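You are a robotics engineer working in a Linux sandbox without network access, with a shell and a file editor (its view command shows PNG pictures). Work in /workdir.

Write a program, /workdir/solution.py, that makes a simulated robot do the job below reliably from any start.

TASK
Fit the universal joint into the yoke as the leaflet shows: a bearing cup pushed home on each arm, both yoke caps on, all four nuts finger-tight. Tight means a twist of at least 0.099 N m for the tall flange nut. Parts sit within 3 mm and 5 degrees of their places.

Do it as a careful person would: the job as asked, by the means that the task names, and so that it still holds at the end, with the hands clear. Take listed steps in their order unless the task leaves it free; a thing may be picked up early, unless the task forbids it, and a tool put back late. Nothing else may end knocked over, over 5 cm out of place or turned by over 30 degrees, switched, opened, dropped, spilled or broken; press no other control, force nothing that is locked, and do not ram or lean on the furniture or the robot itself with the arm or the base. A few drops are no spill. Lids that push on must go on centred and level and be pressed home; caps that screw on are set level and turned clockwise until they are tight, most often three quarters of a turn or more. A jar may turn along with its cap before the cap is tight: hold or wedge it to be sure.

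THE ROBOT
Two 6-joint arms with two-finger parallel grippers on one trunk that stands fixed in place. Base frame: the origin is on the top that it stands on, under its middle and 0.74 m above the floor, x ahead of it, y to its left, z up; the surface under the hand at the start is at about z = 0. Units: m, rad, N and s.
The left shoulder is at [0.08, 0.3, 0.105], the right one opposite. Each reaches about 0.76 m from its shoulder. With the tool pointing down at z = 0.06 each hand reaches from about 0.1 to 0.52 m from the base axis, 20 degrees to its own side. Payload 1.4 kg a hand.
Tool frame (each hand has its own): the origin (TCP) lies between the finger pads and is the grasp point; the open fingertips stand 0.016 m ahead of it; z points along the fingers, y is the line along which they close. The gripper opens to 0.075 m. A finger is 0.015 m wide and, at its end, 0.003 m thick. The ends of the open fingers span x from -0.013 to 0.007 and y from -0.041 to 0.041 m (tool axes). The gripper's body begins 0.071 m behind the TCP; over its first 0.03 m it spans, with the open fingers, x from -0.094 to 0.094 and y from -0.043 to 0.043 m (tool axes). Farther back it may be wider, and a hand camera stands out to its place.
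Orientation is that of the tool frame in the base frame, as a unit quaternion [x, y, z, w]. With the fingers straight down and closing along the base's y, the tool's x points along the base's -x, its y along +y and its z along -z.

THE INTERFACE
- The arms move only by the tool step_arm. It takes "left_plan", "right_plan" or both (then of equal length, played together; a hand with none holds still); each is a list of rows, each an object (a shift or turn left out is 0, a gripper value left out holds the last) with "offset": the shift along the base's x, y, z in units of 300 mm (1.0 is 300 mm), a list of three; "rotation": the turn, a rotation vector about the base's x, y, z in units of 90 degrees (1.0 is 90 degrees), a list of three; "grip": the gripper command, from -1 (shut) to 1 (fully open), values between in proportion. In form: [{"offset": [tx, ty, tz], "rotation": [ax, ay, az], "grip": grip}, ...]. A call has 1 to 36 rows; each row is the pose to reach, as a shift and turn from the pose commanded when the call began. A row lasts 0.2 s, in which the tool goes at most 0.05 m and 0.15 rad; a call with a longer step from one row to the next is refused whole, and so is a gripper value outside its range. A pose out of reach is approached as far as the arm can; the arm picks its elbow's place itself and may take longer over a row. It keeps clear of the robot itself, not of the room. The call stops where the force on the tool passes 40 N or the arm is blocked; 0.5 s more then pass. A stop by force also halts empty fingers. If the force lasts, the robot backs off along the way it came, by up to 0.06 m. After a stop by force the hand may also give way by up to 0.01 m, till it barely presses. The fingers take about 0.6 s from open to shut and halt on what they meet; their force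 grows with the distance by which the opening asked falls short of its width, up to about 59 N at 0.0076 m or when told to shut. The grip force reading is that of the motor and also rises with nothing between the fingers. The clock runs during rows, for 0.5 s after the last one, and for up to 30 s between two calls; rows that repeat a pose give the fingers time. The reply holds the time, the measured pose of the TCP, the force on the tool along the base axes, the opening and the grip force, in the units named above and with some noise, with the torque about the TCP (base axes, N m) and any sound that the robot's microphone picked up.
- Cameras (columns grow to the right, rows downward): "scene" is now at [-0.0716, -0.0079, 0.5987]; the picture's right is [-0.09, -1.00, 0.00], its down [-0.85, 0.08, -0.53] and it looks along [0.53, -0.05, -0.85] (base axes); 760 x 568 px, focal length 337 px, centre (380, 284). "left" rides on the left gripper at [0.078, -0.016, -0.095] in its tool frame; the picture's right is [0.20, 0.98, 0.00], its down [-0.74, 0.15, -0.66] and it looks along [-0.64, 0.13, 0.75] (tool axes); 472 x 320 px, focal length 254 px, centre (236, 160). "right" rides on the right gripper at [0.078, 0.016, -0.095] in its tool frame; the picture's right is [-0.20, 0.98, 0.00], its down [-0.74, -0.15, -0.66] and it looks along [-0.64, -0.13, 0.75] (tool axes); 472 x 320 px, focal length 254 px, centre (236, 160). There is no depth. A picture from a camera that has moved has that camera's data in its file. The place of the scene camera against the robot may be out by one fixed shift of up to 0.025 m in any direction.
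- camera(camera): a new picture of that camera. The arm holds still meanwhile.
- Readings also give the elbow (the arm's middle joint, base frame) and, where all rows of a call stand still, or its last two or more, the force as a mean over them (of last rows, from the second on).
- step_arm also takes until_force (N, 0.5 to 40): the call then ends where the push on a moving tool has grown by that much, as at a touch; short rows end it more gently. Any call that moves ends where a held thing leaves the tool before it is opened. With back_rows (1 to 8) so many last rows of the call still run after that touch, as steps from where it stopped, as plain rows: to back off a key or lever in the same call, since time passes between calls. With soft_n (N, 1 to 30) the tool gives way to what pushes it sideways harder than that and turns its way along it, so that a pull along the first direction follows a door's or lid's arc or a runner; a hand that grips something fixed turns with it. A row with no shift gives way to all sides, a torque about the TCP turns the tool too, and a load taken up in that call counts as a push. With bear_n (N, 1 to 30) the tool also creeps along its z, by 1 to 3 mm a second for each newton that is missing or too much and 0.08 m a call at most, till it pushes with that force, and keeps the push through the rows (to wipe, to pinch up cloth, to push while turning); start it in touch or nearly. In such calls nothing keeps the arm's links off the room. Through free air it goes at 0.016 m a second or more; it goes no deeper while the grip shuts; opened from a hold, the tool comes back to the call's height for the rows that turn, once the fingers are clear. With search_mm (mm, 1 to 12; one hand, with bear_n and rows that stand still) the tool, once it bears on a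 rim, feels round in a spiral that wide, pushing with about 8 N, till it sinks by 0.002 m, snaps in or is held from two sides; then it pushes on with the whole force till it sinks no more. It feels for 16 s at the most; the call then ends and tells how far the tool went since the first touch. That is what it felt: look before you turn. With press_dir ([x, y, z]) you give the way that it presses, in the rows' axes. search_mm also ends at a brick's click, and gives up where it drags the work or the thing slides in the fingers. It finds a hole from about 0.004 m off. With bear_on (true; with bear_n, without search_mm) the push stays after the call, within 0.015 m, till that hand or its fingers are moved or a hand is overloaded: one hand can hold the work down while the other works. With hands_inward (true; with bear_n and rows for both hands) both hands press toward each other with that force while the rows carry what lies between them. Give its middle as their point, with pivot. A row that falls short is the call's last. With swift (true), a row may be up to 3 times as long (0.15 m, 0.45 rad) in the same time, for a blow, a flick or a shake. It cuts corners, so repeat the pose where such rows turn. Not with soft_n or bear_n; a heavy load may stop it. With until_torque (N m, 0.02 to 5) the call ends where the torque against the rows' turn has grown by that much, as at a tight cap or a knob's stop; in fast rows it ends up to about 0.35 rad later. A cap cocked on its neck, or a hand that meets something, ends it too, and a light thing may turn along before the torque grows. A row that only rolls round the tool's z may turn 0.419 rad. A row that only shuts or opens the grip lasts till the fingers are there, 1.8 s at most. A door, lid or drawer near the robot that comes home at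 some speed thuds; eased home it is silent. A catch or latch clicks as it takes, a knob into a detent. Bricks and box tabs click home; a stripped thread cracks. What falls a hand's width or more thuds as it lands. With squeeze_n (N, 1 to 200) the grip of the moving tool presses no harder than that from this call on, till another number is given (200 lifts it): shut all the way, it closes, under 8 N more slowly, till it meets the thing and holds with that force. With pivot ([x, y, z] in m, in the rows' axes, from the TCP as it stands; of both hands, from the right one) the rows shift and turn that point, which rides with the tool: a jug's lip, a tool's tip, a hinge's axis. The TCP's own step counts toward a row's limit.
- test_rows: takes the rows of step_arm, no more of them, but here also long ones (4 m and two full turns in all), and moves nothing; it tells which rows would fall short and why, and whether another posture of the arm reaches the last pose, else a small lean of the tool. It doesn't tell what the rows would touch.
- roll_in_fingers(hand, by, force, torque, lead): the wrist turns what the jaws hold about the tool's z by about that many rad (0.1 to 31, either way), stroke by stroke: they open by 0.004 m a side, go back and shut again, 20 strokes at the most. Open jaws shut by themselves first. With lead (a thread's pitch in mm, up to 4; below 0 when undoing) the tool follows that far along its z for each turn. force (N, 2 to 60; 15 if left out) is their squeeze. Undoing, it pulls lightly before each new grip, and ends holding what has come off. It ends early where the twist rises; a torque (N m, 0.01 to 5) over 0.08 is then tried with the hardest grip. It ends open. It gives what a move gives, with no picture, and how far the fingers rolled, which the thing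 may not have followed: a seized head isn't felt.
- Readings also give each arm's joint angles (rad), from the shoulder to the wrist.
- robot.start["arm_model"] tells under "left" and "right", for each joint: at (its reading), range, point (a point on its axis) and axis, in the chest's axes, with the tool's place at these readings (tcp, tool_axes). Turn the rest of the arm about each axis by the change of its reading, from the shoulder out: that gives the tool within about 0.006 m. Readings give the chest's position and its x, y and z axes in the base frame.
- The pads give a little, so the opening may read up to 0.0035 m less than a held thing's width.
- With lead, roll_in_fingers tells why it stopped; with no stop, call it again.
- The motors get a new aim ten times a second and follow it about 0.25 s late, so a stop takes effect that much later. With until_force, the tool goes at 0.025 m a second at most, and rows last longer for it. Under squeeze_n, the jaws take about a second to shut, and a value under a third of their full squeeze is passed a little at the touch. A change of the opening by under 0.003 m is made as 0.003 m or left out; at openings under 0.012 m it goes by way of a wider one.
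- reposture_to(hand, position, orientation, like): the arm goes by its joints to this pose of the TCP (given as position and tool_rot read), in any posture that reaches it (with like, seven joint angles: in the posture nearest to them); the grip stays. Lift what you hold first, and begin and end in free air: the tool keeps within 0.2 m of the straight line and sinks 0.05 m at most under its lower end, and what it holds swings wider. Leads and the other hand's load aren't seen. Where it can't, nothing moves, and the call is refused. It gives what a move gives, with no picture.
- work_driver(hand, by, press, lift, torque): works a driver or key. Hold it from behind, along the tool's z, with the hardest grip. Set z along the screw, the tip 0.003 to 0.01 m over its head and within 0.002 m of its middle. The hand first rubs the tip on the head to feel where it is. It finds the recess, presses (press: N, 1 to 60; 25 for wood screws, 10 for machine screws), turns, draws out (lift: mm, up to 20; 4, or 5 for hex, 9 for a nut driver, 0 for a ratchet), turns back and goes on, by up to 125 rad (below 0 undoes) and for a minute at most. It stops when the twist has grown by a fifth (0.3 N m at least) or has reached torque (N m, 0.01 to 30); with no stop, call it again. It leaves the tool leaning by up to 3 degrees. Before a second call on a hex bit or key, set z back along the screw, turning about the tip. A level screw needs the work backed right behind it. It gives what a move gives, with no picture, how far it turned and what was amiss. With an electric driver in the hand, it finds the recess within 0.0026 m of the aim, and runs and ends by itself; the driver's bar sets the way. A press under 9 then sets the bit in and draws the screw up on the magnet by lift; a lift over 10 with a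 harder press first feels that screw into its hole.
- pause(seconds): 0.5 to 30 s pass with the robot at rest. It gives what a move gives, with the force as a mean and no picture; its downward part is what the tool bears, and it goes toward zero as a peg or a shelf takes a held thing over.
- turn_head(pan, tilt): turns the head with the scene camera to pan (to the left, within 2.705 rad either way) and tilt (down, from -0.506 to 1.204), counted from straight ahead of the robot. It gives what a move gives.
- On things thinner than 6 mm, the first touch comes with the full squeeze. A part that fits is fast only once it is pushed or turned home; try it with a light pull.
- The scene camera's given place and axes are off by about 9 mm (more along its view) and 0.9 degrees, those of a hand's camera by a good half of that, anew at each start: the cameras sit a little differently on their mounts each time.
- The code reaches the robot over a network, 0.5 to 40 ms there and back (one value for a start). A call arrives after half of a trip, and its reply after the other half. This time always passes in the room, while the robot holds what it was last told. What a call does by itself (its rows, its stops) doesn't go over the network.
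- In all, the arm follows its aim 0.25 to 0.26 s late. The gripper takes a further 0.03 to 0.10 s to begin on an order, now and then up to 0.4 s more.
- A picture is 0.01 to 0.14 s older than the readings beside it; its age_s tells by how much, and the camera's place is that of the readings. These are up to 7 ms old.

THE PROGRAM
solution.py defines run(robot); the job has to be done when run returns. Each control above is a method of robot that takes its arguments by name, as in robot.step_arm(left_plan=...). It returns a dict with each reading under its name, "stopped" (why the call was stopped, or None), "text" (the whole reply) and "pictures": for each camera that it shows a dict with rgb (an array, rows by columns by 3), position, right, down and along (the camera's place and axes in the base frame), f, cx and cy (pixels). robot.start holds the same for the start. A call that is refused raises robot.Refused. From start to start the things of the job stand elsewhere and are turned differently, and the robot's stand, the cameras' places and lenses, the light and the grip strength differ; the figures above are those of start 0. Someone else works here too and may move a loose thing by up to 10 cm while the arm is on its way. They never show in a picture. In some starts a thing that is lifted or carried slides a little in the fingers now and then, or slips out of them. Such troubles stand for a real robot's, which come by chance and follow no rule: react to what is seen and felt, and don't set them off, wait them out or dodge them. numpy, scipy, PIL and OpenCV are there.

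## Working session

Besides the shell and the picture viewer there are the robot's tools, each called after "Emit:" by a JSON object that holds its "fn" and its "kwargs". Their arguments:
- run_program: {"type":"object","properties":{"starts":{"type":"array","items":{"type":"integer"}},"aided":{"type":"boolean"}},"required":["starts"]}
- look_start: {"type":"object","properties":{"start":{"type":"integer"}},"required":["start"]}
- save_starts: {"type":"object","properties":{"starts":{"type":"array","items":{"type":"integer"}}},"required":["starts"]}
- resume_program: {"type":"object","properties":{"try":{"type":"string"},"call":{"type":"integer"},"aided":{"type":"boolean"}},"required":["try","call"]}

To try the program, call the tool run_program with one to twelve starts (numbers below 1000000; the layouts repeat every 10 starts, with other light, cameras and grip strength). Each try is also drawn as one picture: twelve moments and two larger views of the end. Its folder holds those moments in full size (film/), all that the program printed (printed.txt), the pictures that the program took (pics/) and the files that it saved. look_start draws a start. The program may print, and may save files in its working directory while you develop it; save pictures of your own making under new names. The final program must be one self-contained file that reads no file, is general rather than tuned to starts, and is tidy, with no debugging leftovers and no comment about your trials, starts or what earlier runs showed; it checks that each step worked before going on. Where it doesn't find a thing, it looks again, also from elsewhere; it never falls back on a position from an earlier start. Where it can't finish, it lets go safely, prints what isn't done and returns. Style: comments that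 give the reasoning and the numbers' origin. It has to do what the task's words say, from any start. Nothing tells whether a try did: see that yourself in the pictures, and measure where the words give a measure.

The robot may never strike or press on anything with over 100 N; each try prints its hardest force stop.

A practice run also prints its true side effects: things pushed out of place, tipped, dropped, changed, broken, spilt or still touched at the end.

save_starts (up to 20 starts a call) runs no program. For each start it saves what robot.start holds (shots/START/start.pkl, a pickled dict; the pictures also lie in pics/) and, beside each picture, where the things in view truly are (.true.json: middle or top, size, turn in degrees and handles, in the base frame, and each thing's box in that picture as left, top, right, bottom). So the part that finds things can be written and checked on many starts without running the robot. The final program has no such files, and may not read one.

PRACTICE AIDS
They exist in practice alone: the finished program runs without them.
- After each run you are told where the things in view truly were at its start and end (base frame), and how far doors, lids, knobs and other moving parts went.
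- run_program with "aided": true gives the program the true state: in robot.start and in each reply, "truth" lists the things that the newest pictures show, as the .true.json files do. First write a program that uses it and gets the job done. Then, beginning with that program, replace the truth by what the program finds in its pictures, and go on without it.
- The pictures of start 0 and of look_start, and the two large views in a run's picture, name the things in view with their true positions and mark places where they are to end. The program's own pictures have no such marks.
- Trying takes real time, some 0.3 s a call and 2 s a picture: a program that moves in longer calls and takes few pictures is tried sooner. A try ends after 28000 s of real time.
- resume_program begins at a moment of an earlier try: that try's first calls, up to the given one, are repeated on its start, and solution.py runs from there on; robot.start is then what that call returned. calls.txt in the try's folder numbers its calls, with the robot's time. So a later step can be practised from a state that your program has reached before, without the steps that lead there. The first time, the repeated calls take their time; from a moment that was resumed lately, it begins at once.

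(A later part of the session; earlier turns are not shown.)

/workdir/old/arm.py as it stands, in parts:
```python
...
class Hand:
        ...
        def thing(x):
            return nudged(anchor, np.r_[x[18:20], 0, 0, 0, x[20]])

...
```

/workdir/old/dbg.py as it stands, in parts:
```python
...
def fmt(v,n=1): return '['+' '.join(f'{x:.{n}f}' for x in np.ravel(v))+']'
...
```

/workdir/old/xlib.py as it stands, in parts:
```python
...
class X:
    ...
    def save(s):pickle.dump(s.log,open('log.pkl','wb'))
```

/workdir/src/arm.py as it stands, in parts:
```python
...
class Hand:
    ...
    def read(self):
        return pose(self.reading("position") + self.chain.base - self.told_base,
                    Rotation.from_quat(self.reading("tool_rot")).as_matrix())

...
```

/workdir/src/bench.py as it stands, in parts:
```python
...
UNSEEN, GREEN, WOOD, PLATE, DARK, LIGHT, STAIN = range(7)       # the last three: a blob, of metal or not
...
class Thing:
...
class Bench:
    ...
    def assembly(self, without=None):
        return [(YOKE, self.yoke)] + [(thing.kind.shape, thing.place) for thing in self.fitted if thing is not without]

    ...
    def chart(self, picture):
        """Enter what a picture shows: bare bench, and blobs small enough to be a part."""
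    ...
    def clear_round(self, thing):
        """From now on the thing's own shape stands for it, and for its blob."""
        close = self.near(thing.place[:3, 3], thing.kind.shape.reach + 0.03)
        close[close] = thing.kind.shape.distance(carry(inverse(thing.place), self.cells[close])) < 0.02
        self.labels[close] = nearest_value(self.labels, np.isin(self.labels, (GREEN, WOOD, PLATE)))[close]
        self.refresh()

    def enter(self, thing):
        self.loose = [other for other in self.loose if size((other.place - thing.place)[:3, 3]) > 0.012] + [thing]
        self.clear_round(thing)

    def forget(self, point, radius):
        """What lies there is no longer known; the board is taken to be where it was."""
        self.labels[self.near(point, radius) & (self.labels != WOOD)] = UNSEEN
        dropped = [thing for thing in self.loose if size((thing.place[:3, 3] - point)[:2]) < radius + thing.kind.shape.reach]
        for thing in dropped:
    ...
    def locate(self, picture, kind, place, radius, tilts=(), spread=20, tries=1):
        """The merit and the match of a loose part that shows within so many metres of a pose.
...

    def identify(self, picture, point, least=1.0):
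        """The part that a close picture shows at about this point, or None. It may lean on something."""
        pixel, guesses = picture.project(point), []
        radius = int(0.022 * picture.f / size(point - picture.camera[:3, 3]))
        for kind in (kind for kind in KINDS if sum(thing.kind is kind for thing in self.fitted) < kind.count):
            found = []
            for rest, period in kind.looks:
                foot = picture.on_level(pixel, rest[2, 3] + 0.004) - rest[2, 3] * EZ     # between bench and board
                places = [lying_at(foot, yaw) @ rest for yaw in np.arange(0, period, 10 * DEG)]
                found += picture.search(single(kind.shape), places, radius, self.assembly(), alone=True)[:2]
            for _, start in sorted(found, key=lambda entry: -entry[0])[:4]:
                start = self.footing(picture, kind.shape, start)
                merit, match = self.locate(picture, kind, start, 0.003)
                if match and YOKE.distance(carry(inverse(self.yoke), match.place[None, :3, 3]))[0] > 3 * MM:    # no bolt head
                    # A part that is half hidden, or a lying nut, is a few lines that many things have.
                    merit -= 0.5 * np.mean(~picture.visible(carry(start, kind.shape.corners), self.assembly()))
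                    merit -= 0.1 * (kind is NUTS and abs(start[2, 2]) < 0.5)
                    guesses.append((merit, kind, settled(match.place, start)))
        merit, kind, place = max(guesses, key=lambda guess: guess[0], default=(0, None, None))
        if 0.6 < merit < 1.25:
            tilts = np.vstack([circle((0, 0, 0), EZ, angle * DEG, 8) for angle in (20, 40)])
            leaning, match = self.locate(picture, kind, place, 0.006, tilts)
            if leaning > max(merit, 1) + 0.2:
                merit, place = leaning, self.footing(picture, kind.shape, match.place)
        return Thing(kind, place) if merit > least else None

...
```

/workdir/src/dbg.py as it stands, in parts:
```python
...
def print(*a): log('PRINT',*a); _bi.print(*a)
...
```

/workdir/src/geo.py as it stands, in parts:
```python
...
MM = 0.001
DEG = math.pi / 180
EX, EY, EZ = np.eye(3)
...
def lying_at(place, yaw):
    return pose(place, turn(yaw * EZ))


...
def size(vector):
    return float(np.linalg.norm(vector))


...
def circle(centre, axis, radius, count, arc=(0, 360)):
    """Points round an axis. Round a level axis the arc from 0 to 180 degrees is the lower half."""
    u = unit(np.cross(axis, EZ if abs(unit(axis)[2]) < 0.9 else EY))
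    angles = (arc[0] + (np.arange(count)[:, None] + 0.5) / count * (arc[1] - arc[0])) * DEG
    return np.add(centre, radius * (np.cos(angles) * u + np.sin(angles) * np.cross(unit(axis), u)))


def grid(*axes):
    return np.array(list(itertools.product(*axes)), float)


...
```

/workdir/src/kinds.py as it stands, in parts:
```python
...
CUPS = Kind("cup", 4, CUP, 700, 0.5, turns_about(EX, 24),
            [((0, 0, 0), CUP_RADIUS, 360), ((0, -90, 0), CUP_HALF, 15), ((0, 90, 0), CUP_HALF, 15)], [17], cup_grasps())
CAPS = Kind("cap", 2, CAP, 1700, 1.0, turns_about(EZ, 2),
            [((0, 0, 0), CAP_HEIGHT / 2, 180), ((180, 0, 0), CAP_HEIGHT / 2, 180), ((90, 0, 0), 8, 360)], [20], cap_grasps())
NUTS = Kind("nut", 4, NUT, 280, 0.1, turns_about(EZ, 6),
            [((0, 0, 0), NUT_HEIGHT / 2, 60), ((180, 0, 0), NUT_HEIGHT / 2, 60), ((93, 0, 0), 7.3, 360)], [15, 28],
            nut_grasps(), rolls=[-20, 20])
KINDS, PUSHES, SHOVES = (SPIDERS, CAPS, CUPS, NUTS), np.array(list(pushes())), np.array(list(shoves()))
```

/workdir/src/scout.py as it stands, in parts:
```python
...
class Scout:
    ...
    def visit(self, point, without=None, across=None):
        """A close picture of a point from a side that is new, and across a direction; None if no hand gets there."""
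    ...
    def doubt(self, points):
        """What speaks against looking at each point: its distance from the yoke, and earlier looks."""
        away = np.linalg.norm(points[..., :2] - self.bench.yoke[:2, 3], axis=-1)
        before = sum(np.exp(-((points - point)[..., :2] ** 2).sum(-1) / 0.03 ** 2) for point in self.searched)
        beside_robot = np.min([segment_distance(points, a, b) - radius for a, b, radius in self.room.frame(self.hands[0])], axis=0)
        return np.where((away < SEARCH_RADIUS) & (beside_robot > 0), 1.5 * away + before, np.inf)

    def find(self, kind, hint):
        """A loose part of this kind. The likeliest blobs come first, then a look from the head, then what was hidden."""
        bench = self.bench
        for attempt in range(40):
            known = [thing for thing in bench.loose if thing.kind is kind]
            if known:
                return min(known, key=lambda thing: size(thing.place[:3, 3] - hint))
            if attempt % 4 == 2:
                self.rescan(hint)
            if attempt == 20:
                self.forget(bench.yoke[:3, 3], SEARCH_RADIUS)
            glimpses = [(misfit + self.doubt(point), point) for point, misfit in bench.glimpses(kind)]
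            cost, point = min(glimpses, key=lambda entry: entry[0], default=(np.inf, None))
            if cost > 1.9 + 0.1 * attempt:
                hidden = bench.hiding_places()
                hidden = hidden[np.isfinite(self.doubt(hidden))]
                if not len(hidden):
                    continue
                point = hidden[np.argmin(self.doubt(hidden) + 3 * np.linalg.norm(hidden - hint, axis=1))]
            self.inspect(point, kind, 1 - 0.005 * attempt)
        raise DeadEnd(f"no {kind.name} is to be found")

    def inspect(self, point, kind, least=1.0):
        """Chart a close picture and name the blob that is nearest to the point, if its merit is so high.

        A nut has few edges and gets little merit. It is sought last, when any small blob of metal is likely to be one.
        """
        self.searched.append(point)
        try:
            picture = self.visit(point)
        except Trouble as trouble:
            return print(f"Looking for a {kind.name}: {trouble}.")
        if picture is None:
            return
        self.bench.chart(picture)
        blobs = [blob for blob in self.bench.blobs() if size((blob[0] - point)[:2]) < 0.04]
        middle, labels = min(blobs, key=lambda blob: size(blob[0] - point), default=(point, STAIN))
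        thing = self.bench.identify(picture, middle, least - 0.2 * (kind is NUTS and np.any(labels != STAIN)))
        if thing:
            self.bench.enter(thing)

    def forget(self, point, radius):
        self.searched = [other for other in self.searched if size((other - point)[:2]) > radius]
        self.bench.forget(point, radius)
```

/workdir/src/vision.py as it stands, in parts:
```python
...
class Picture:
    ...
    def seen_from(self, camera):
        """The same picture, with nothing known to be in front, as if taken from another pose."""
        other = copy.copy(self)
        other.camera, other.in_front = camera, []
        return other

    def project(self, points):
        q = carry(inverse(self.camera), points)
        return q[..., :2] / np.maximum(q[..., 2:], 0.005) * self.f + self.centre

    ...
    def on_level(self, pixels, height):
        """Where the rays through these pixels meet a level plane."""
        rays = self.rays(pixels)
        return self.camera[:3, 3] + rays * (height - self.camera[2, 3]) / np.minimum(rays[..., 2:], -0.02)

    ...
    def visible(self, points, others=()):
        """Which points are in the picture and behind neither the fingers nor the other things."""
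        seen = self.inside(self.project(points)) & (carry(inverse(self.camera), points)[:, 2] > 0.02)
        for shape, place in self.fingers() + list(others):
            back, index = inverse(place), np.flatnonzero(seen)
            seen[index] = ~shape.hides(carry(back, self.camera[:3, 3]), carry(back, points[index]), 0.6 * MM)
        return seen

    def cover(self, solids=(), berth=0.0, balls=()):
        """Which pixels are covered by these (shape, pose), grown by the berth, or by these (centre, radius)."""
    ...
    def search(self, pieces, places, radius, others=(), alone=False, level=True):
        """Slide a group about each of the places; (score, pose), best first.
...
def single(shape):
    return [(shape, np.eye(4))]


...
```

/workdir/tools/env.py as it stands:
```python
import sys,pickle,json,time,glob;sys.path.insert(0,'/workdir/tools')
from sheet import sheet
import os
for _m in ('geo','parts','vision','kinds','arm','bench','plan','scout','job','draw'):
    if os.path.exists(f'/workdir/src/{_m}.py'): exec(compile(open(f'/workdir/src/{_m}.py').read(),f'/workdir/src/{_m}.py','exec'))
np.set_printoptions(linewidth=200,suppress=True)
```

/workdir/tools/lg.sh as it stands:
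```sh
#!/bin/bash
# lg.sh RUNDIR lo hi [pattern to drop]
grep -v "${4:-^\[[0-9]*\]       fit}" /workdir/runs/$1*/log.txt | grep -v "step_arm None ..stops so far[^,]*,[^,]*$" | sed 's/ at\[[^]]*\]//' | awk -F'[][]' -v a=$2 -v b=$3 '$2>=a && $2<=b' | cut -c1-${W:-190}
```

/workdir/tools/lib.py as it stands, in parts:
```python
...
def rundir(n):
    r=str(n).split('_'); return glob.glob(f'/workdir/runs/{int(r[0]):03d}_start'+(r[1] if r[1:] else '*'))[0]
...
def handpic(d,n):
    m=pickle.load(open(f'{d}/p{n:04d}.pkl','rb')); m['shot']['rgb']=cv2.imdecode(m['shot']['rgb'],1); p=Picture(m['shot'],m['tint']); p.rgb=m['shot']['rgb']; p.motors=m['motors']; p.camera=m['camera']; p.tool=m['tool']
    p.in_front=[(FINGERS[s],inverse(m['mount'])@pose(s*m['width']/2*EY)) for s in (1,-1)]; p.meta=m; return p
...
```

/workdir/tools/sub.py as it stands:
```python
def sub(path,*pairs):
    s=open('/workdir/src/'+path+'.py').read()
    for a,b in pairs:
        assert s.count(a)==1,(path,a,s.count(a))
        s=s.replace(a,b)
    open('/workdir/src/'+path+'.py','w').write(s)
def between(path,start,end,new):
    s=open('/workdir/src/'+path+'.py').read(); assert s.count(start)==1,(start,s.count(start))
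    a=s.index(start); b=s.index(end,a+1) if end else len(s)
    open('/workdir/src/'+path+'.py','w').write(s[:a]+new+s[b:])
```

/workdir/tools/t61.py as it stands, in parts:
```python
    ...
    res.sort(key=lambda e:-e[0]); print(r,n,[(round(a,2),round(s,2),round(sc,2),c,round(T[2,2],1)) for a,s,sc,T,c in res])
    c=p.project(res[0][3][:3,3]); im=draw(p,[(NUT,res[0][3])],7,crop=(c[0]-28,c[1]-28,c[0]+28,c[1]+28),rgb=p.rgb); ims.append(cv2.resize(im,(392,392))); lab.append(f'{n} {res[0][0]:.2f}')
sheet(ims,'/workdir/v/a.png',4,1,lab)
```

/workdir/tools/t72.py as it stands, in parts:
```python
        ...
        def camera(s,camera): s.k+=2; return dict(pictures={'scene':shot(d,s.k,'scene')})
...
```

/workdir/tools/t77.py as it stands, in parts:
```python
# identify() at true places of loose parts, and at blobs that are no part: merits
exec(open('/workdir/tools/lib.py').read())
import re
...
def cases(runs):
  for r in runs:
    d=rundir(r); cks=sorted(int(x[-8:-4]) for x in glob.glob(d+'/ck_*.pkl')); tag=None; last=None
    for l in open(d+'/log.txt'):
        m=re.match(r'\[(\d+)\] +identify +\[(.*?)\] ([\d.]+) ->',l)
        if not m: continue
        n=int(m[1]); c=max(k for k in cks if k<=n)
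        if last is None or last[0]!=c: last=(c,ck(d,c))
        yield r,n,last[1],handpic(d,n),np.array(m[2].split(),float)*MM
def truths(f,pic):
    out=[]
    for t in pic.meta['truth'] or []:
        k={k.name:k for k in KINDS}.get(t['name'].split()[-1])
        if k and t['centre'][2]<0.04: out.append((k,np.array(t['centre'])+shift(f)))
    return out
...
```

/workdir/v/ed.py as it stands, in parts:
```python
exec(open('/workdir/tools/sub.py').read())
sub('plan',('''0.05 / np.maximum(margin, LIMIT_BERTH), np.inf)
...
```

```bash
cd /workdir && rm -rf old/src044 && cp -r src old/src044 && python3 - <<'E'
exec(open('/workdir/tools/sub.py').read())
sub('bench',('''    def identify(self, picture, point, least=1.0):''','''    def sweep(self, picture, kind):
        """Scores and points where a close picture looks like this kind of part, blob or no blob; the best of each tile."""
        bare = picture.seen_from(picture.camera)
        for pixel in grid(range(40, picture.extent[0], 80), range(40, picture.extent[1], 80)):
            foot = picture.on_level(pixel, 0.01) - 0.006 * EZ
            if size(foot - picture.camera[:3, 3]) < 0.33:
                places = [lying_at(foot, yaw) @ rest for rest, period in kind.rests for yaw in np.arange(0, period, 15 * DEG)]
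                for score, place in bare.search(single(kind.shape), places, 40, alone=True)[:1]:
                    if picture.visible(place[None, :3, 3], self.assembly() + self.leaflet)[0]:
                        yield score, place[:3, 3]

    def identify(self, picture, point, least=1.0):'''))
E
cat > tools/t78.py <<'E'
# sweep(): ranks of true parts
exec(open('/workdir/tools/t77.py').read().split("if __name__")[0])
sel=sys.argv[2].split(',') if sys.argv[2:] else None
for r,n,f,pic,point in cases(sys.argv[1].split(',')):
    if sel and str(n) not in sel: continue
    tr=truths(f,pic)
    for kind in KINDS:
        t=time.time(); res=sorted(f.bench.sweep(pic,kind),key=lambda x:-x[0])[:4]; t=time.time()-t
        vis=[p for k,p in tr if k is kind and pic.visible(p[None],f.bench.assembly())[0] and size(p-pic.camera[:3,3])<0.33]
        def nm(p):
            d,k=min([(size((q-p)[:2]),k.name) for k,q in tr],default=(9,'-')); return k if d<0.022 else '-'
        print(r,n,kind.name,f'{t:.1f}s visible {len(vis)}',[f'{s:.2f}{nm(p)}' for s,p in res],flush=True)
E
python3 tools/t78.py 44_30 312,316,328,343,272,282,290,300
```

```text
44_30 272 spider 1.5s visible 0 ['0.06-', '0.05-', '0.04-', '0.04-']
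44_30 272 cap 5.1s visible 2 ['0.38cap', '0.36cap', '0.35cap', '0.28-']
44_30 272 cup 2.8s visible 0 ['0.18cap', '0.11-', '0.09-', '0.08-']
44_30 272 nut 2.6s visible 0 ['0.26-', '0.25-', '0.25cap', '0.11-']
44_30 282 spider 1.1s visible 0 ['0.09cap', '0.08cap', '0.04-', '0.03-']
44_30 282 cap 3.8s visible 1 ['0.44cap', '0.34cap', '0.28-', '0.28-']
44_30 282 cup 2.1s visible 0 ['0.16-', '0.12-', '0.12-', '0.09-']
44_30 282 nut 2.1s visible 0 ['0.29-', '0.27-', '0.27-', '0.23-']
44_30 290 spider 1.6s visible 0 ['0.08cap', '0.07cap', '0.05cap', '0.05-']
44_30 290 cap 5.3s visible 1 ['0.35cap', '0.29cap', '0.24-', '0.24-']
44_30 290 cup 2.8s visible 0 ['0.23-', '0.12cap', '0.11-', '0.10-']
44_30 290 nut 2.6s visible 0 ['0.33-', '0.25-', '0.23-', '0.22cap']
44_30 300 spider 1.6s visible 0 ['0.14-', '0.11-', '0.10-', '0.09-']
44_30 300 cap 5.3s visible 0 ['0.32-', '0.26-', '0.25-', '0.18nut']
44_30 300 cup 2.8s visible 0 ['0.18-', '0.17nut', '0.17-', '0.14-']
44_30 300 nut 2.8s visible 1 ['0.34nut', '0.29-', '0.29-', '0.27-']
44_30 312 spider 1.3s visible 0 ['0.07-', '0.06-', '0.05-', '0.04cup']
44_30 312 cap 4.2s visible 0 ['0.22-', '0.19-', '0.19-', '0.19-']
44_30 312 cup 2.4s visible 1 ['0.23cup', '0.19-', '0.14-', '0.13-']
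44_30 312 nut 2.3s visible 1 ['0.51nut', '0.39-', '0.33cup', '0.27-']
44_30 316 spider 1.3s visible 0 ['0.08cup', '0.08cup', '0.07-', '0.06nut']
44_30 316 cap 4.2s visible 0 ['0.18-', '0.18cup', '0.17-', '0.15cup']
44_30 316 cup 2.4s visible 1 ['0.32cup', '0.15-', '0.11-', '0.10-']
44_30 316 nut 2.3s visible 1 ['0.46nut', '0.28-', '0.25cup', '0.14-']
44_30 328 spider 1.1s visible 0 ['0.06-', '0.05-', '0.05cup', '0.04-']
44_30 328 cap 3.5s visible 0 ['0.27-', '0.23-', '0.19-', '0.17-']
44_30 328 cup 1.9s visible 1 ['0.29cup', '0.17-', '0.16cup', '0.14-']
44_30 328 nut 1.9s visible 1 ['0.30nut', '0.30-', '0.22-', '0.16-']
44_30 343 spider 1.0s visible 0 ['0.07nut', '0.07-', '0.06-', '0.04-']
44_30 343 cap 2.9s visible 0 ['0.20-', '0.20-', '0.20-', '0.19-']
44_30 343 cup 1.5s visible 1 ['0.23cup', '0.16-', '0.15nut', '0.15-']
44_30 343 nut 1.5s visible 1 ['0.47nut', '0.28-', '0.28cup', '0.25nut']
```

```bash
cd /workdir && python3 - <<'E'
exec(open('/workdir/tools/sub.py').read())
sub('bench',('''    def identify(self, picture, point, least=1.0):
        """The part that a close picture shows at about this point, or None. It may lean on something."""''',
'''    def identify(self, picture, point, sought=None, allowance=0.0):
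        """The part that a close picture shows at about this point, or None. It may lean on something.

        One of the kind sought may fall short in merit by the allowance. A cap needs more: the board's edge is much like one.
        """'''),
('''        return Thing(kind, place) if merit > least else None''','''        return Thing(kind, place) if merit > 1 + 0.25 * (kind is CAPS) - allowance * (kind is sought) else None'''))
between('scout','    def inspect(self, point, kind, least=1.0):','    def forget(','''    def inspect(self, point, kind, allowance=0.0):
        """Chart a close picture and name the blob that is nearest to the point. If that is not the part, try elsewhere in it.

        A nut has few edges and gets little merit. It is sought last, when any small blob of metal is likely to be one.
        """
        self.searched.append(point)
        try:
            bench, picture = self.bench, self.visit(point)
        except Trouble as trouble:
            return print(f"Looking for a {kind.name}: {trouble}.")
        if picture is None:
            return
        bench.chart(picture)
        blobs = [blob for blob in bench.blobs() if size((blob[0] - point)[:2]) < 0.04]
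        middle, labels = min(blobs, key=lambda blob: size(blob[0] - point), default=(point, STAIN))
        bench.enter(bench.identify(picture, middle, kind, allowance + 0.2 * (kind is NUTS and np.any(labels != STAIN))))
        if not bench.known(kind):
            spots = [(score, spot) for score, spot in bench.sweep(picture, kind) if np.isfinite(self.doubt(spot[None])[0])]
            if spots:
                bench.enter(bench.identify(picture, max(spots, key=lambda entry: entry[0])[1]))

''')
sub('scout',('''            known = [thing for thing in bench.loose if thing.kind is kind]
            if known:
                return min(known, key=lambda thing: size(thing.place[:3, 3] - hint))''','''            if bench.known(kind):
                return min(bench.known(kind), key=lambda thing: size(thing.place[:3, 3] - hint))'''),
('self.inspect(point, kind, 1 - 0.005 * attempt)','self.inspect(point, kind, 0.005 * attempt)'))
sub('bench',('''    def enter(self, thing):
        self.loose = [other for other in self.loose if size((other.place - thing.place)[:3, 3]) > 0.012] + [thing]
        self.clear_round(thing)
''','''    def enter(self, thing):
        if thing:
            self.loose = [other for other in self.loose if size((other.place - thing.place)[:3, 3]) > 0.012] + [thing]
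            self.clear_round(thing)

    def known(self, kind):
        return [thing for thing in self.loose if thing.kind is kind]
'''),
('''        bare = picture.seen_from(picture.camera)
        for pixel''','''        bare, others = picture.seen_from(picture.camera), [(thing.kind.shape, thing.place) for thing in self.loose]
        taken = picture.cover(self.assembly() + self.leaflet + others, 0.002)
        for pixel'''),
('''                    if picture.visible(place[None, :3, 3], self.assembly() + self.leaflet)[0]:
                        yield score, place[:3, 3]''','''                    x, y = picture.project(place[:3, 3]).astype(int)
                    if picture.visible(place[None, :3, 3])[0] and not taken[y, x]:
                        yield score, place[:3, 3]'''))
E
grep -n "identify" src/dbg.py; cat > tools/t78.py <<'E'
# sweep(): identify at the best spot
exec(open('/workdir/tools/t77.py').read().split("if __name__")[0].replace(r"\] ([\d.]+) ->",r"\].* ->"))
step=int(sys.argv[2])
for i,(r,n,f,pic,point) in enumerate(cases(sys.argv[1].split(','))):
    if i%step: continue
    tr=truths(f,pic); f.bench.loose=[]
    for kind in (CUPS,NUTS):
        if sum(t.kind is kind for t in f.bench.fitted)>=kind.count: continue
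        res=sorted([x for x in f.bench.sweep(pic,kind) if np.isfinite(f.doubt(x[1][None])[0])],key=lambda x:-x[0])
        vis=[p for k,p in tr if k is kind and pic.visible(p[None],f.bench.assembly())[0] and size(p-pic.camera[:3,3])<0.33]
        def nm(p):
            d,k=min([(size((q-p)[:2]),k.name) for k,q in tr],default=(9,'-')); return k if d<0.022 else '-'
        if not res: continue
        th=f.bench.identify(pic,res[0][1],kind,0.5); m=f.bench.locate(pic,th.kind,th.place,0.003)[0] if th else 0
        print(r,n,kind.name,f'visible {len(vis)}',f'{res[0][0]:.2f}',nm(res[0][1]),'->',th and (th.kind.name,f'{m:.2f}','OK' if nm(th.place[:3,3])==th.kind.name else 'FALSE',fmt(th.place[:3,3]/MM,0)),flush=True)
E
(timeout 560 python3 tools/t78.py 44_30,44_33,44_39 3 > v/t78a.txt 2>&1 &) ; timeout 560 python3 tools/t78.py 44_31,44_34,44_42,44_47,44_43 3 > v/t78b.txt 2>&1; sleep 3; cat v/t78a.txt v/t78b.txt | awk '{print}' | grep -v "OK" | head -120; echo; cat v/t78a.txt v/t78b.txt | grep -c OK
```

```text
112:trace(Bench,'identify');trace(Planner,'shove');trace(Planner,'put',args=False);trace(Fitter,'find')
44_30 21 cup visible 0 0.15 - -> None
44_30 57 cup visible 0 0.15 - -> None
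44_30 74 cup visible 0 0.14 - -> None
44_30 74 nut visible 1 0.28 - -> None
44_30 205 cup visible 0 0.28 - -> ('cup', '1.17', 'FALSE', '[335 -260 13]')
44_30 274 cup visible 0 0.26 - -> ('cup', '0.74', 'FALSE', '[239 -359 13]')
44_30 274 nut visible 1 0.30 - -> None
44_30 290 cup visible 0 0.23 - -> None
44_30 298 cup visible 1 0.25 - -> None
44_30 320 cup visible 0 0.12 - -> None
44_30 352 cup visible 0 0.17 - -> None
44_30 352 nut visible 1 0.15 - -> None
44_33 30 cup visible 0 0.20 - -> None
44_33 219 cup visible 0 0.15 - -> None
44_33 227 cup visible 0 0.17 - -> None
44_33 227 nut visible 0 0.18 - -> None
44_33 349 nut visible 0 0.31 - -> ('cap', '1.27', 'FALSE', '[65 -88 10]')
44_33 370 nut visible 0 0.30 - -> None
44_39 24 cup visible 0 0.17 - -> None
44_39 47 cup visible 0 0.10 - -> None
44_39 47 nut visible 0 0.34 - -> None
44_39 288 cup visible 1 0.21 - -> ('cup', '1.00', 'FALSE', '[107 -390 13]')
44_39 363 cup visible 0 0.12 - -> ('cup', '0.57', 'FALSE', '[492 -107 13]')
44_39 380 nut visible 0 0.29 - -> None
44_39 463 cup visible 0 0.28 - -> None
44_39 463 nut visible 0 0.33 - -> None
44_39 472 cup visible 0 0.12 - -> None
44_31 21 cup visible 0 0.19 - -> None
44_31 21 nut visible 0 0.29 - -> None
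44_31 275 nut visible 2 0.27 - -> None
44_31 350 cup visible 0 0.16 - -> None
44_31 440 nut visible 1 0.29 - -> None
44_31 1010 nut visible 1 0.30 - -> None
44_34 53 cup visible 1 0.19 cup -> None
44_34 356 cup visible 1 0.20 - -> ('cup', '1.04', 'FALSE', '[205 89 13]')
44_34 356 nut visible 0 0.35 - -> ('nut', '1.08', 'FALSE', '[-66 250 8]')
44_42 316 cup visible 0 0.12 - -> None
44_42 316 nut visible 0 0.20 cup -> None
44_42 322 cup visible 0 0.16 - -> None
44_42 670 nut visible 0 0.23 - -> None
44_42 951 nut visible 1 0.05 - -> None
44_47 319 cup visible 1 0.18 - -> None
44_47 319 nut visible 0 0.34 - -> ('nut', '0.89', 'FALSE', '[73 213 6]')
44_47 447 cup visible 0 0.15 cup -> None
44_43 39 cup visible 2 0.29 - -> None
44_43 39 nut visible 1 0.29 - -> None
44_43 45 nut visible 0 0.32 - -> None
44_43 168 cup visible 2 0.24 cup -> None
44_43 188 nut visible 0 0.30 - -> None
44_43 285 cup visible 0 0.17 - -> None
44_43 836 nut visible 0 0.24 - -> ('nut', '0.73', 'FALSE', '[687 -230 8]')

138
```

```bash
cd /workdir && cat > tools/t79.py <<'E'
exec(open('/workdir/tools/lib.py').read())
ims=[]
for a in sys.argv[1:]:
    r,n,p=a.split(':'); d=rundir(r); pic=handpic(d,int(n)); im=cv2.resize(pic.rgb,None,fx=1.5,fy=1.5); x,y=pic.project(np.array(p.split(','),float)*MM)*1.5
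    cv2.circle(im,(int(x),int(y)),30,(255,0,255),1); cv2.putText(im,a,(3,16),0,0.6,(255,255,0),2); ims.append(im)
while len(ims)%2: ims.append(ims[0]*0)
Image.fromarray(np.vstack([np.hstack(ims[i:i+2]) for i in range(0,len(ims),2)])).save('/workdir/v/a.png')
E
python3 tools/t79.py 44_30:205:335,-260,13 44_39:288:107,-390,13 44_34:356:205,89,13 44_34:356:-66,250,8 44_33:349:65,-88,10 44_47:319:73,213,6
```

```text
(no output)
```

View /workdir/v/a.png

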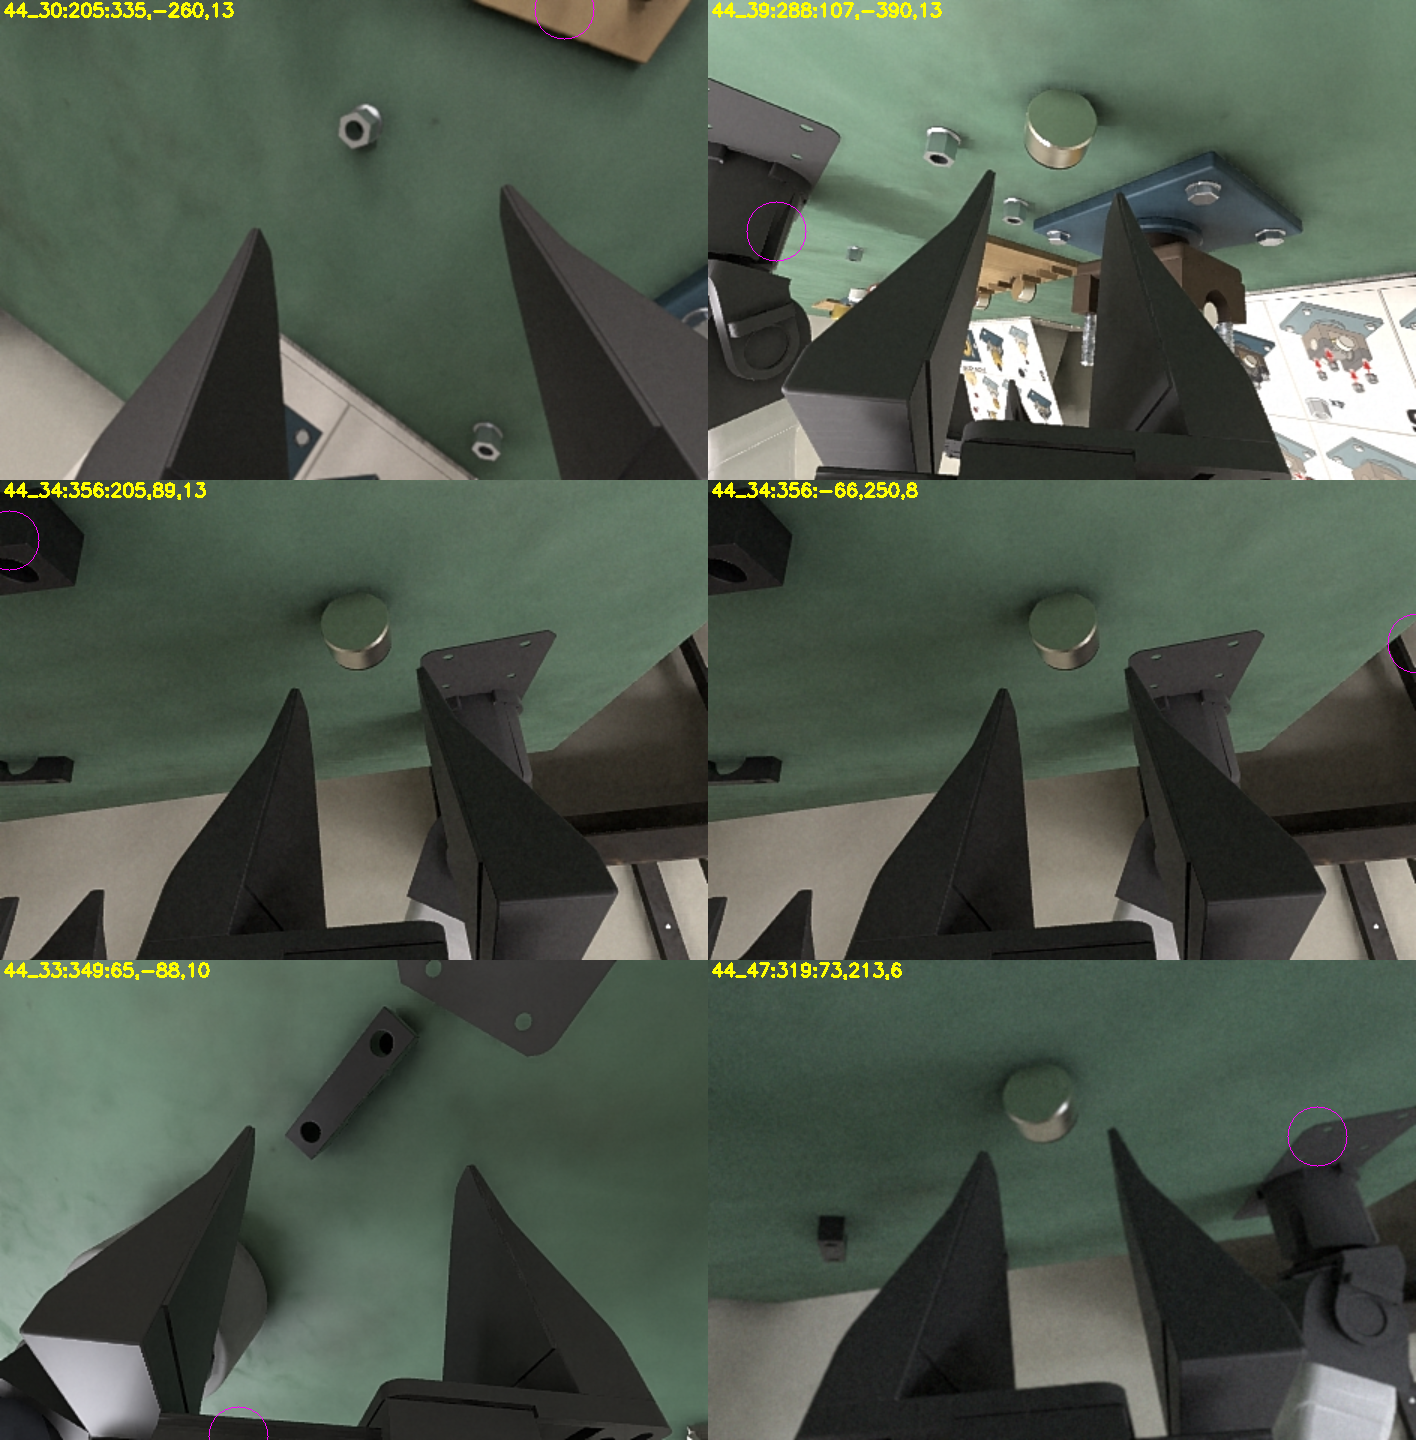

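```bash
cd /workdir && cat tools/t70.py | head -30; python3 tools/t70.py cup 44 45 2>&1 | cut -c1-220 | grep -i saddle | head -80
```

```text
# per insertion: truth offset of the held part while tied, and the outcome of each work_in
import re,glob,sys,numpy as np
for d in sorted(sum((glob.glob(f'/workdir/runs/{int(n):03d}_start*') for n in sys.argv[2:]),[])):
    try: L=open(d+'/log.txt').read().split('\n')
    except: continue
    goal=None; offs=[]; outs=[]; grasp=''
    def flush():
        global offs,outs
        if goal and sys.argv[1] in goal and outs:
            o=np.array(offs) if offs else np.zeros((1,3))
            print(d[-11:],goal[-22:].ljust(22),grasp,'truth',np.median(o,0),'sd z %.1f'%o[:,2].std(),' '.join(outs))
        offs,outs=[],[]
    for l in L:
        if '> achieve' in l: flush(); goal=l.split('achieve ')[1].split(' t=')[0]
        if '> pick' in l: flush()
        m=re.search(r'> line_up Choice\(\S+ (\w)\w+ .*?short=(\S+) .*\] (\[.*?\]) t=',l)
        if m: grasp=m.group(1)+' s%.0f '%(float(m.group(2))*1e3)+m.group(3)
        m=re.search(r'watch.*off seat\[(.*?)\] truth \[(.*?)\]',l)
        if m and 'UNTIED' not in l:
            s=np.array(m.group(1).split(),float); t=np.array(m.group(2).split(),float)
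            if np.abs(s).max()<40 and np.abs(t).max()<15: offs.append(t)
        m=re.search(r'< work_in (\S+)',l)
        if m: outs.append('%.1f'%(float(m.group(1))*1e3))
        if 'PRINT' in l and outs: outs.append('!'+l.split(': ')[-1][-22:])
    flush()
044_start30 up of the first saddle r s9 [7.8 0.0 16.2 -176.9 0.1 -33.2] truth [ 1. -1. -1.] sd z 0.6 16.2 8.4
044_start30 p of the second saddle r s9 [8.6 0.0 11.8 -179.4 -0.2 14.9] truth [2. 0. 0.] sd z 0.6 9.6
044_start31 up of the first saddle l s9 [9.1 0.1 11.0 163.3 3.5 -24.6] truth [0. 0. 1.] sd z 0.5 10.9 11.3 10.5 10.1 11.0 !saddle does not go in. 10.2 9.9
044_start31 p of the second saddle r s9 [7.9 0.1 11.7 -179.3 -0.2 16.0] truth [ 2. -1.  0.] sd z 0.4 8.6
044_start33 up of the first saddle r s9 [6.5 -0.1 18.1 -177.4 0.6 -30.3] truth [0. 3. 0.] sd z 0.7 7.7
044_start33 p of the second saddle r s9 [7.0 -0.1 13.9 180.0 0.3 0.4] truth [-1.  1.  1.] sd z 0.6 9.1
044_start34 up of the first saddle l s9 [9.5 0.1 11.9 -177.4 -0.2 30.6] truth [-1.  1.  0.] sd z 0.5 10.8 10.6 12.5 16.1 12.3 !saddle does not go in. 11.9 11.0 12.6 11.0 12.2 !saddle does not go in.
044_start34 up of the first saddle r s9 [-9.5 0.1 13.6 0.0 -150.6 -0.0] truth [-1.  0.  0.] sd z 0.5 7.8
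044_start34 p of the second saddle r s9 [7.9 0.0 12.4 179.3 -0.1 -15.6] truth [1. 0. 0.] sd z 0.3 6.4
044_start35 up of the first saddle r s9 [-1.9 -0.1 16.0 -0.4 -140.3 0.1] truth [0. 1. 0.] sd z 0.3 8.6
044_start35 p of the second saddle r s9 [7.9 -0.1 12.1 -180.0 0.1 -1.0] truth [0. 0. 0.] sd z 0.3 6.8
044_start39 up of the first saddle r s9 [-1.2 -0.3 16.5 -0.3 -130.0 0.2] truth [-1.  0.  0.] sd z 0.3 8.1
044_start39 p of the second saddle r s9 [9.4 0.0 11.2 -177.3 -0.1 31.0] truth [ 1. -1.  0.] sd z 0.4 13.0 15.7 13.0 15.2 13.1 !saddle does not go in.
044_start39 p of the second saddle l s9 [-9.4 0.0 14.0 -0.2 -149.6 0.0] truth [0. 0. 0.] sd z 0.5 7.7
044_start42 up of the first saddle r s9 [-9.0 -0.1 16.4 -0.6 -150.6 0.1] truth [0. 0. 0.] sd z 0.4 17.1 8.7
044_start42 p of the second saddle r s9 [6.7 -0.1 12.8 -164.5 1.8 13.9] truth [1. 0. 0.] sd z 0.4 9.5
044_start43 up of the first saddle r s9 [8.1 -0.0 11.0 179.4 -0.2 -14.6] truth [1. 5. 1.] sd z 0.4 9.1
044_start43 p of the second saddle r s9 [9.6 -0.0 13.8 -177.1 0.3 -32.2] truth [1. 4. 0.] sd z 0.4 8.5
044_start47 up of the first saddle l s9 [9.5 0.0 10.8 -177.3 -0.2 30.9] truth [0. 1. 0.] sd z 0.4 11.3 15.5 11.6 11.4 12.7 !saddle does not go in. 10.8 15.7 11.0 11.5 12.1 !saddle does not go in.
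044_start47 up of the first saddle r s9 [-8.7 -0.0 16.2 -0.0 -150.0 0.0] truth [0. 1. 0.] sd z 0.5 7.8
044_start47 p of the second saddle r s9 [8.1 -0.1 13.5 179.3 -0.2 -16.1] truth [ 0. -2.  1.] sd z 0.3 8.0
044_start48 up of the first saddle r s9 [-4.0 -0.1 16.7 -0.1 -140.1 0.1] truth [-1.  0.  0.] sd z 0.5 9.0
044_start48 p of the second saddle l s9 [-9.2 0.2 16.3 0.0 -150.4 -0.0] truth [ 0. -1.  0.] sd z 0.5 8.4
```

```bash
cd /workdir && for d in runs/044_*; do echo "== $d $(tail -1 $d/calls.txt | cut -c1-60)"; grep PRINT $d/log.txt | cut -c1-150; done
```

```text
== runs/044_start30 368 816.2 s step_arm
[71] PRINT Working on the cup of the first saddle: the fingers did not close on the cup as they should.
[367] PRINT Stopped: no cup is to be found.
[368] PRINT Not done: the cup of the second free arm, the first cap, the second cap, the first nut, the second nut, the third nut, the fourth nut.
== runs/044_start31 1165 2031.1 s step_arm
[213] PRINT Working on the cup of the first saddle: the cup of the first saddle does not go in.
[616] PRINT Working on the first nut: the nut is no longer where it was.
[1020] PRINT Working on the fourth nut: the hand met something.
[1165] PRINT The joint is fitted and the nuts are tight.
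== runs/044_start33 955 1693.6 s step_arm
[955] PRINT The joint is fitted and the nuts are tight.
== runs/044_start34 1276 2228.3 s step_arm
[78] PRINT Working on the cup of the first saddle: the fingers did not close on the cup as they should.
[220] PRINT Working on the cup of the first saddle: the cup of the first saddle does not go in.
[324] PRINT Working on the cup of the first saddle: the cup of the first saddle does not go in.
[1276] PRINT The joint is fitted and the nuts are tight.
== runs/044_start35 1006 1744.5 s step_arm
[1006] PRINT The joint is fitted and the nuts are tight.
== runs/044_start39 1208 2118.7 s step_arm
[24] PRINT Working on the spider: the spider is no longer where it was.
[256] PRINT Working on the cup of the second saddle: the cup of the second saddle does not go in.
[538] PRINT Working on the first cap: there is no way to take the cap.
[540] PRINT Working on the first cap: there is no way to take the cap.
[1208] PRINT The joint is fitted and the nuts are tight.
== runs/044_start42 1088 1972.6 s step_arm
[70] PRINT Working on the cup of the first saddle: there is no way to take the cup.
[522] PRINT Working on the first nut: there is no way to take the nut.
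[528] PRINT Working on the first nut: the hand met something.
[536] PRINT Working on the first nut: the nut is no longer where it was.
[1088] PRINT The joint is fitted and the nuts are tight.
== runs/044_start43 1004 1866.1 s step_arm
[29] PRINT Working on the spider: the spider is no longer where it was.
[182] PRINT Working on the cup of the second saddle: the fingers did not close on the cup as they should.
[1004] PRINT The joint is fitted and the nuts are tight.
== runs/044_start47 1183 2060.2 s step_arm
[212] PRINT Working on the cup of the first saddle: the cup of the first saddle does not go in.
[306] PRINT Working on the cup of the first saddle: the cup of the first saddle does not go in.
[1183] PRINT The joint is fitted and the nuts are tight.
== runs/044_start48 987 1722.0 s step_arm
[80] PRINT Working on the cup of the first saddle: the right hand gets no clear sight of the yoke.
[987] PRINT The joint is fitted and the nuts are tight.
```

```bash
cd /workdir && W=230 tools/lg.sh 044_start34 140 175 | cut -c1-230 | head -70
```

```text
[140]    press ->  (0.0s) 4.0N miss[-0.1 -0.8 3.7 -0.8 -0.2 -0.2] w=25.2 g=51.9 F=[1.2, -5.0, 3.8] M=[0.11, 0.18, -0.04]
[141]    watch ->  (0.3s) held[-0.0 0.1 1.1 -0.0 -0.3 -0.1] off seat[-10.8 -0.0 4.4] truth [-1 2 0] y-1.0 t92
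[141] < work_in 0.0108
[142]    glide ->  (0.0s) miss[-0.0 0.6 2.4 -0.4 -0.0 -0.2] w=25.2 g=52.8 F=[-3.1, 5.5, -1.8] M=[-0.02, -0.01, 0.0]
[142] > line_up Choice(1.3 left w=None short=0.009000000000000001  place[0.0 0.0 0.0 0.0 0.0 0.0]) [-0.0 -0.0 1.6] [9.9 0.1 11.0 177.3 -0.1 -31.0] t=291.1 real=441
[143]    watch ->  (0.2s) held[-0.2 0.1 1.3 0.0 -0.5 0.1] off seat[-22.8 -1.5 1.7] truth [-1 2 1] y-2.0 t93
[144]    glide ->  (0.0s) miss[-0.0 -0.8 -1.5 -0.0 0.0 -0.0] w=25.2 g=52.3 F=[1.4, -3.6, 0.3] M=[0.02, 0.04, -0.03]
[145]    watch ->  (0.3s) held[-0.2 0.1 1.3 0.0 -0.7 0.0] off seat[-24.4 0.1 -0.4] truth [-1 1 1] y-1.0 t93
[146]    glide ->  (0.0s) miss[0.1 -0.7 -0.6 -0.2 0.1 0.1] w=25.2 g=52.5 F=[2.9, -4.9, -0.2] M=[0.02, 0.01, 0.0]
[147]    watch ->  (0.3s) held[-0.2 0.1 1.2 -0.0 -0.7 -0.0] off seat[-23.3 0.7 0.7] truth [-1 1 1] y-1.0 t93
[148]    glide ->  (0.0s) miss[-0.3 -0.8 0.8 0.0 -0.0 0.2] w=25.2 g=52.5 F=[-1.9, 2.3, -1.6] M=[-0.08, 0.01, 0.0]
[149]    watch ->  (0.3s) held[-0.2 0.1 1.2 0.0 -0.8 0.0] off seat[-21.7 1.2 3.2] truth [-1 2 1] y-2.0 t93
[150]    glide ->  (0.0s) miss[-0.8 0.6 -0.7 0.1 0.3 0.0] w=25.2 g=52.9 F=[1.5, -3.9, 0.1] M=[0.0, 0.02, 0.01]
[151]    watch ->  (0.2s) held[-0.1 0.1 1.3 0.0 -0.5 0.0] off seat[-19.3 1.4 0.3] truth [-1 1 0] y-2.0 t94
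[152]    glide ->  (0.0s) miss[0.3 0.6 0.2 0.0 -0.2 0.2] w=25.2 g=52.4 F=[-1.0, 0.9, -1.1] M=[0.02, 0.05, 0.06]
[153]    watch ->  (0.3s) held[-0.2 0.1 1.3 0.0 -0.6 0.0] off seat[-19.4 -0.4 2.0] truth [-2 1 1] y-1.0 t93
[153] > work_in Choice(1.3 left w=None short=0.009000000000000001  place[0.0 0.0 0.0 0.0 0.0 0.0]) [-0.0 -0.0 1.6] t=298.0 real=456
[154]    press ->  (0.0s) 0.0N miss[0.1 -1.5 -0.3 -0.6 0.1 -0.0] w=25.2 g=52.9 F=[-0.5, 2.3, -3.5] M=[-0.09, 0.05, 0.04]
[155]    watch ->  (0.3s) held[-0.2 0.1 1.3 0.0 -0.5 0.0] off seat[-15.3 -0.5 1.1] truth [-1 2 1] y-1.0 t92
[156]    press ->  (0.0s) 0.0N miss[0.4 -4.1 0.2 -1.0 -0.0 -0.5] w=25.2 g=53.0 F=[3.9, -6.5, 0.4] M=[-0.11, 0.07, 0.03]
[157]    watch ->  (0.3s) held[0.1 0.1 1.1 0.0 -0.3 0.0] off seat[-13.2 -0.3 1.6] truth [-1 2 0] y-1.0 t92
[158]    press ->  (0.0s) 2.0N miss[0.6 1.3 0.8 -0.1 -0.4 -0.4] w=25.2 g=52.5 F=[-1.2, 1.5, -2.5] M=[-0.03, 0.08, 0.0]
[159]    watch ->  (0.3s) held[0.3 0.1 0.8 -0.0 -0.2 -0.1] off seat[-10.9 -0.0 3.3] truth [-1 1 0] y-2.0 t92
[160]    press ->  (0.0s) 2.0N miss[0.2 -1.5 1.8 -0.6 -0.3 -0.5] w=25.2 g=52.3 F=[-2.0, 2.0, -1.3] M=[-0.03, -0.02, -0.01]
[161]    watch ->  (0.3s) held[0.3 0.1 0.8 -0.0 -0.2 -0.1] off seat[-11.0 -0.0 3.6] truth [-1 1 0] y-1.0 t92
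[162]    press ->  (0.0s) 4.0N miss[-0.5 1.0 1.8 -0.1 -0.4 -0.6] w=25.2 g=52.6 F=[-3.3, -0.1, -1.4] M=[0.01, -0.11, -0.03]
[163]    watch ->  (0.3s) held[0.3 0.1 0.8 0.0 -0.3 0.0] off seat[-10.6 0.1 3.8] truth [-1 1 1] y-1.0 t92
[163] < work_in 0.0106
[164]    glide ->  (0.0s) miss[-0.1 0.8 1.9 -0.0 0.0 -0.4] w=25.2 g=52.0 F=[-3.6, 5.9, -2.6] M=[-0.03, 0.03, 0.04]
[164] > line_up Choice(1.3 left w=None short=0.009000000000000001  place[0.0 0.0 0.0 0.0 0.0 0.0]) [0.0 0.0 -0.2] [9.9 0.1 11.0 177.3 -0.1 -31.0] t=325.3 real=503
[165]    watch ->  (0.3s) held[-0.2 0.1 1.3 0.0 -0.6 0.1] off seat[-22.8 -1.6 2.1] truth [-1 2 1] y-2.0 t93
[166]    glide ->  (0.0s) miss[0.5 -0.2 -0.2 0.1 0.1 -0.1] w=25.2 g=52.4 F=[1.9, -1.8, 0.5] M=[0.03, 0.05, -0.06]
[167]    watch ->  (0.3s) held[-0.2 0.1 1.3 0.0 -0.6 0.1] off seat[-24.1 -1.4 -0.5] truth [-1 2 1] y-1.0 t93
[168]    glide ->  (0.0s) miss[-0.3 0.3 -1.7 0.2 0.1 0.0] w=25.2 g=52.4 F=[3.5, -5.4, 1.4] M=[0.0, 0.01, -0.06]
[169]    watch ->  (0.3s) held[0.0 0.1 1.1 0.0 -0.6 0.1] off seat[-21.5 0.8 -2.0] truth [-1 1 1] y-2.0 t93
[170]    glide ->  (0.0s) miss[-0.6 -0.5 -0.6 -0.4 -0.2 -0.1] w=25.2 g=52.5 F=[0.6, -1.0, -1.8] M=[-0.02, 0.02, -0.01]
[171]    watch ->  (0.3s) held[-0.0 0.1 1.1 0.0 -0.6 0.1] off seat[-21.0 1.1 -0.8] truth [-1 2 0] y-1.0 t93
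[172]    glide ->  (0.0s) miss[1.3 -0.7 1.9 -0.4 -0.3 0.2] w=25.2 g=52.6 F=[-0.3, -0.4, 0.6] M=[-0.02, -0.01, 0.04]
[173]    watch ->  (0.3s) held[-0.2 0.1 1.3 0.0 -0.7 0.1] off seat[-21.9 -0.0 2.3] truth [-1 2 0] y-1.0 t92
[174]    glide ->  (0.0s) miss[-0.5 -0.0 0.2 0.1 -0.1 0.0] w=25.2 g=52.6 F=[-0.5, -1.3, 1.0] M=[-0.01, 0.04, 0.03]
[175]    watch ->  (0.3s) held[-0.1 0.1 1.2 0.0 -0.6 0.1] off seat[-19.6 0.4 0.1] truth [-1 1 1] y-1.0 t93
[175] > work_in Choice(1.3 left w=None short=0.009000000000000001  place[0.0 0.0 0.0 0.0 0.0 0.0]) [0.0 0.0 -0.2] t=332.3 real=517
```

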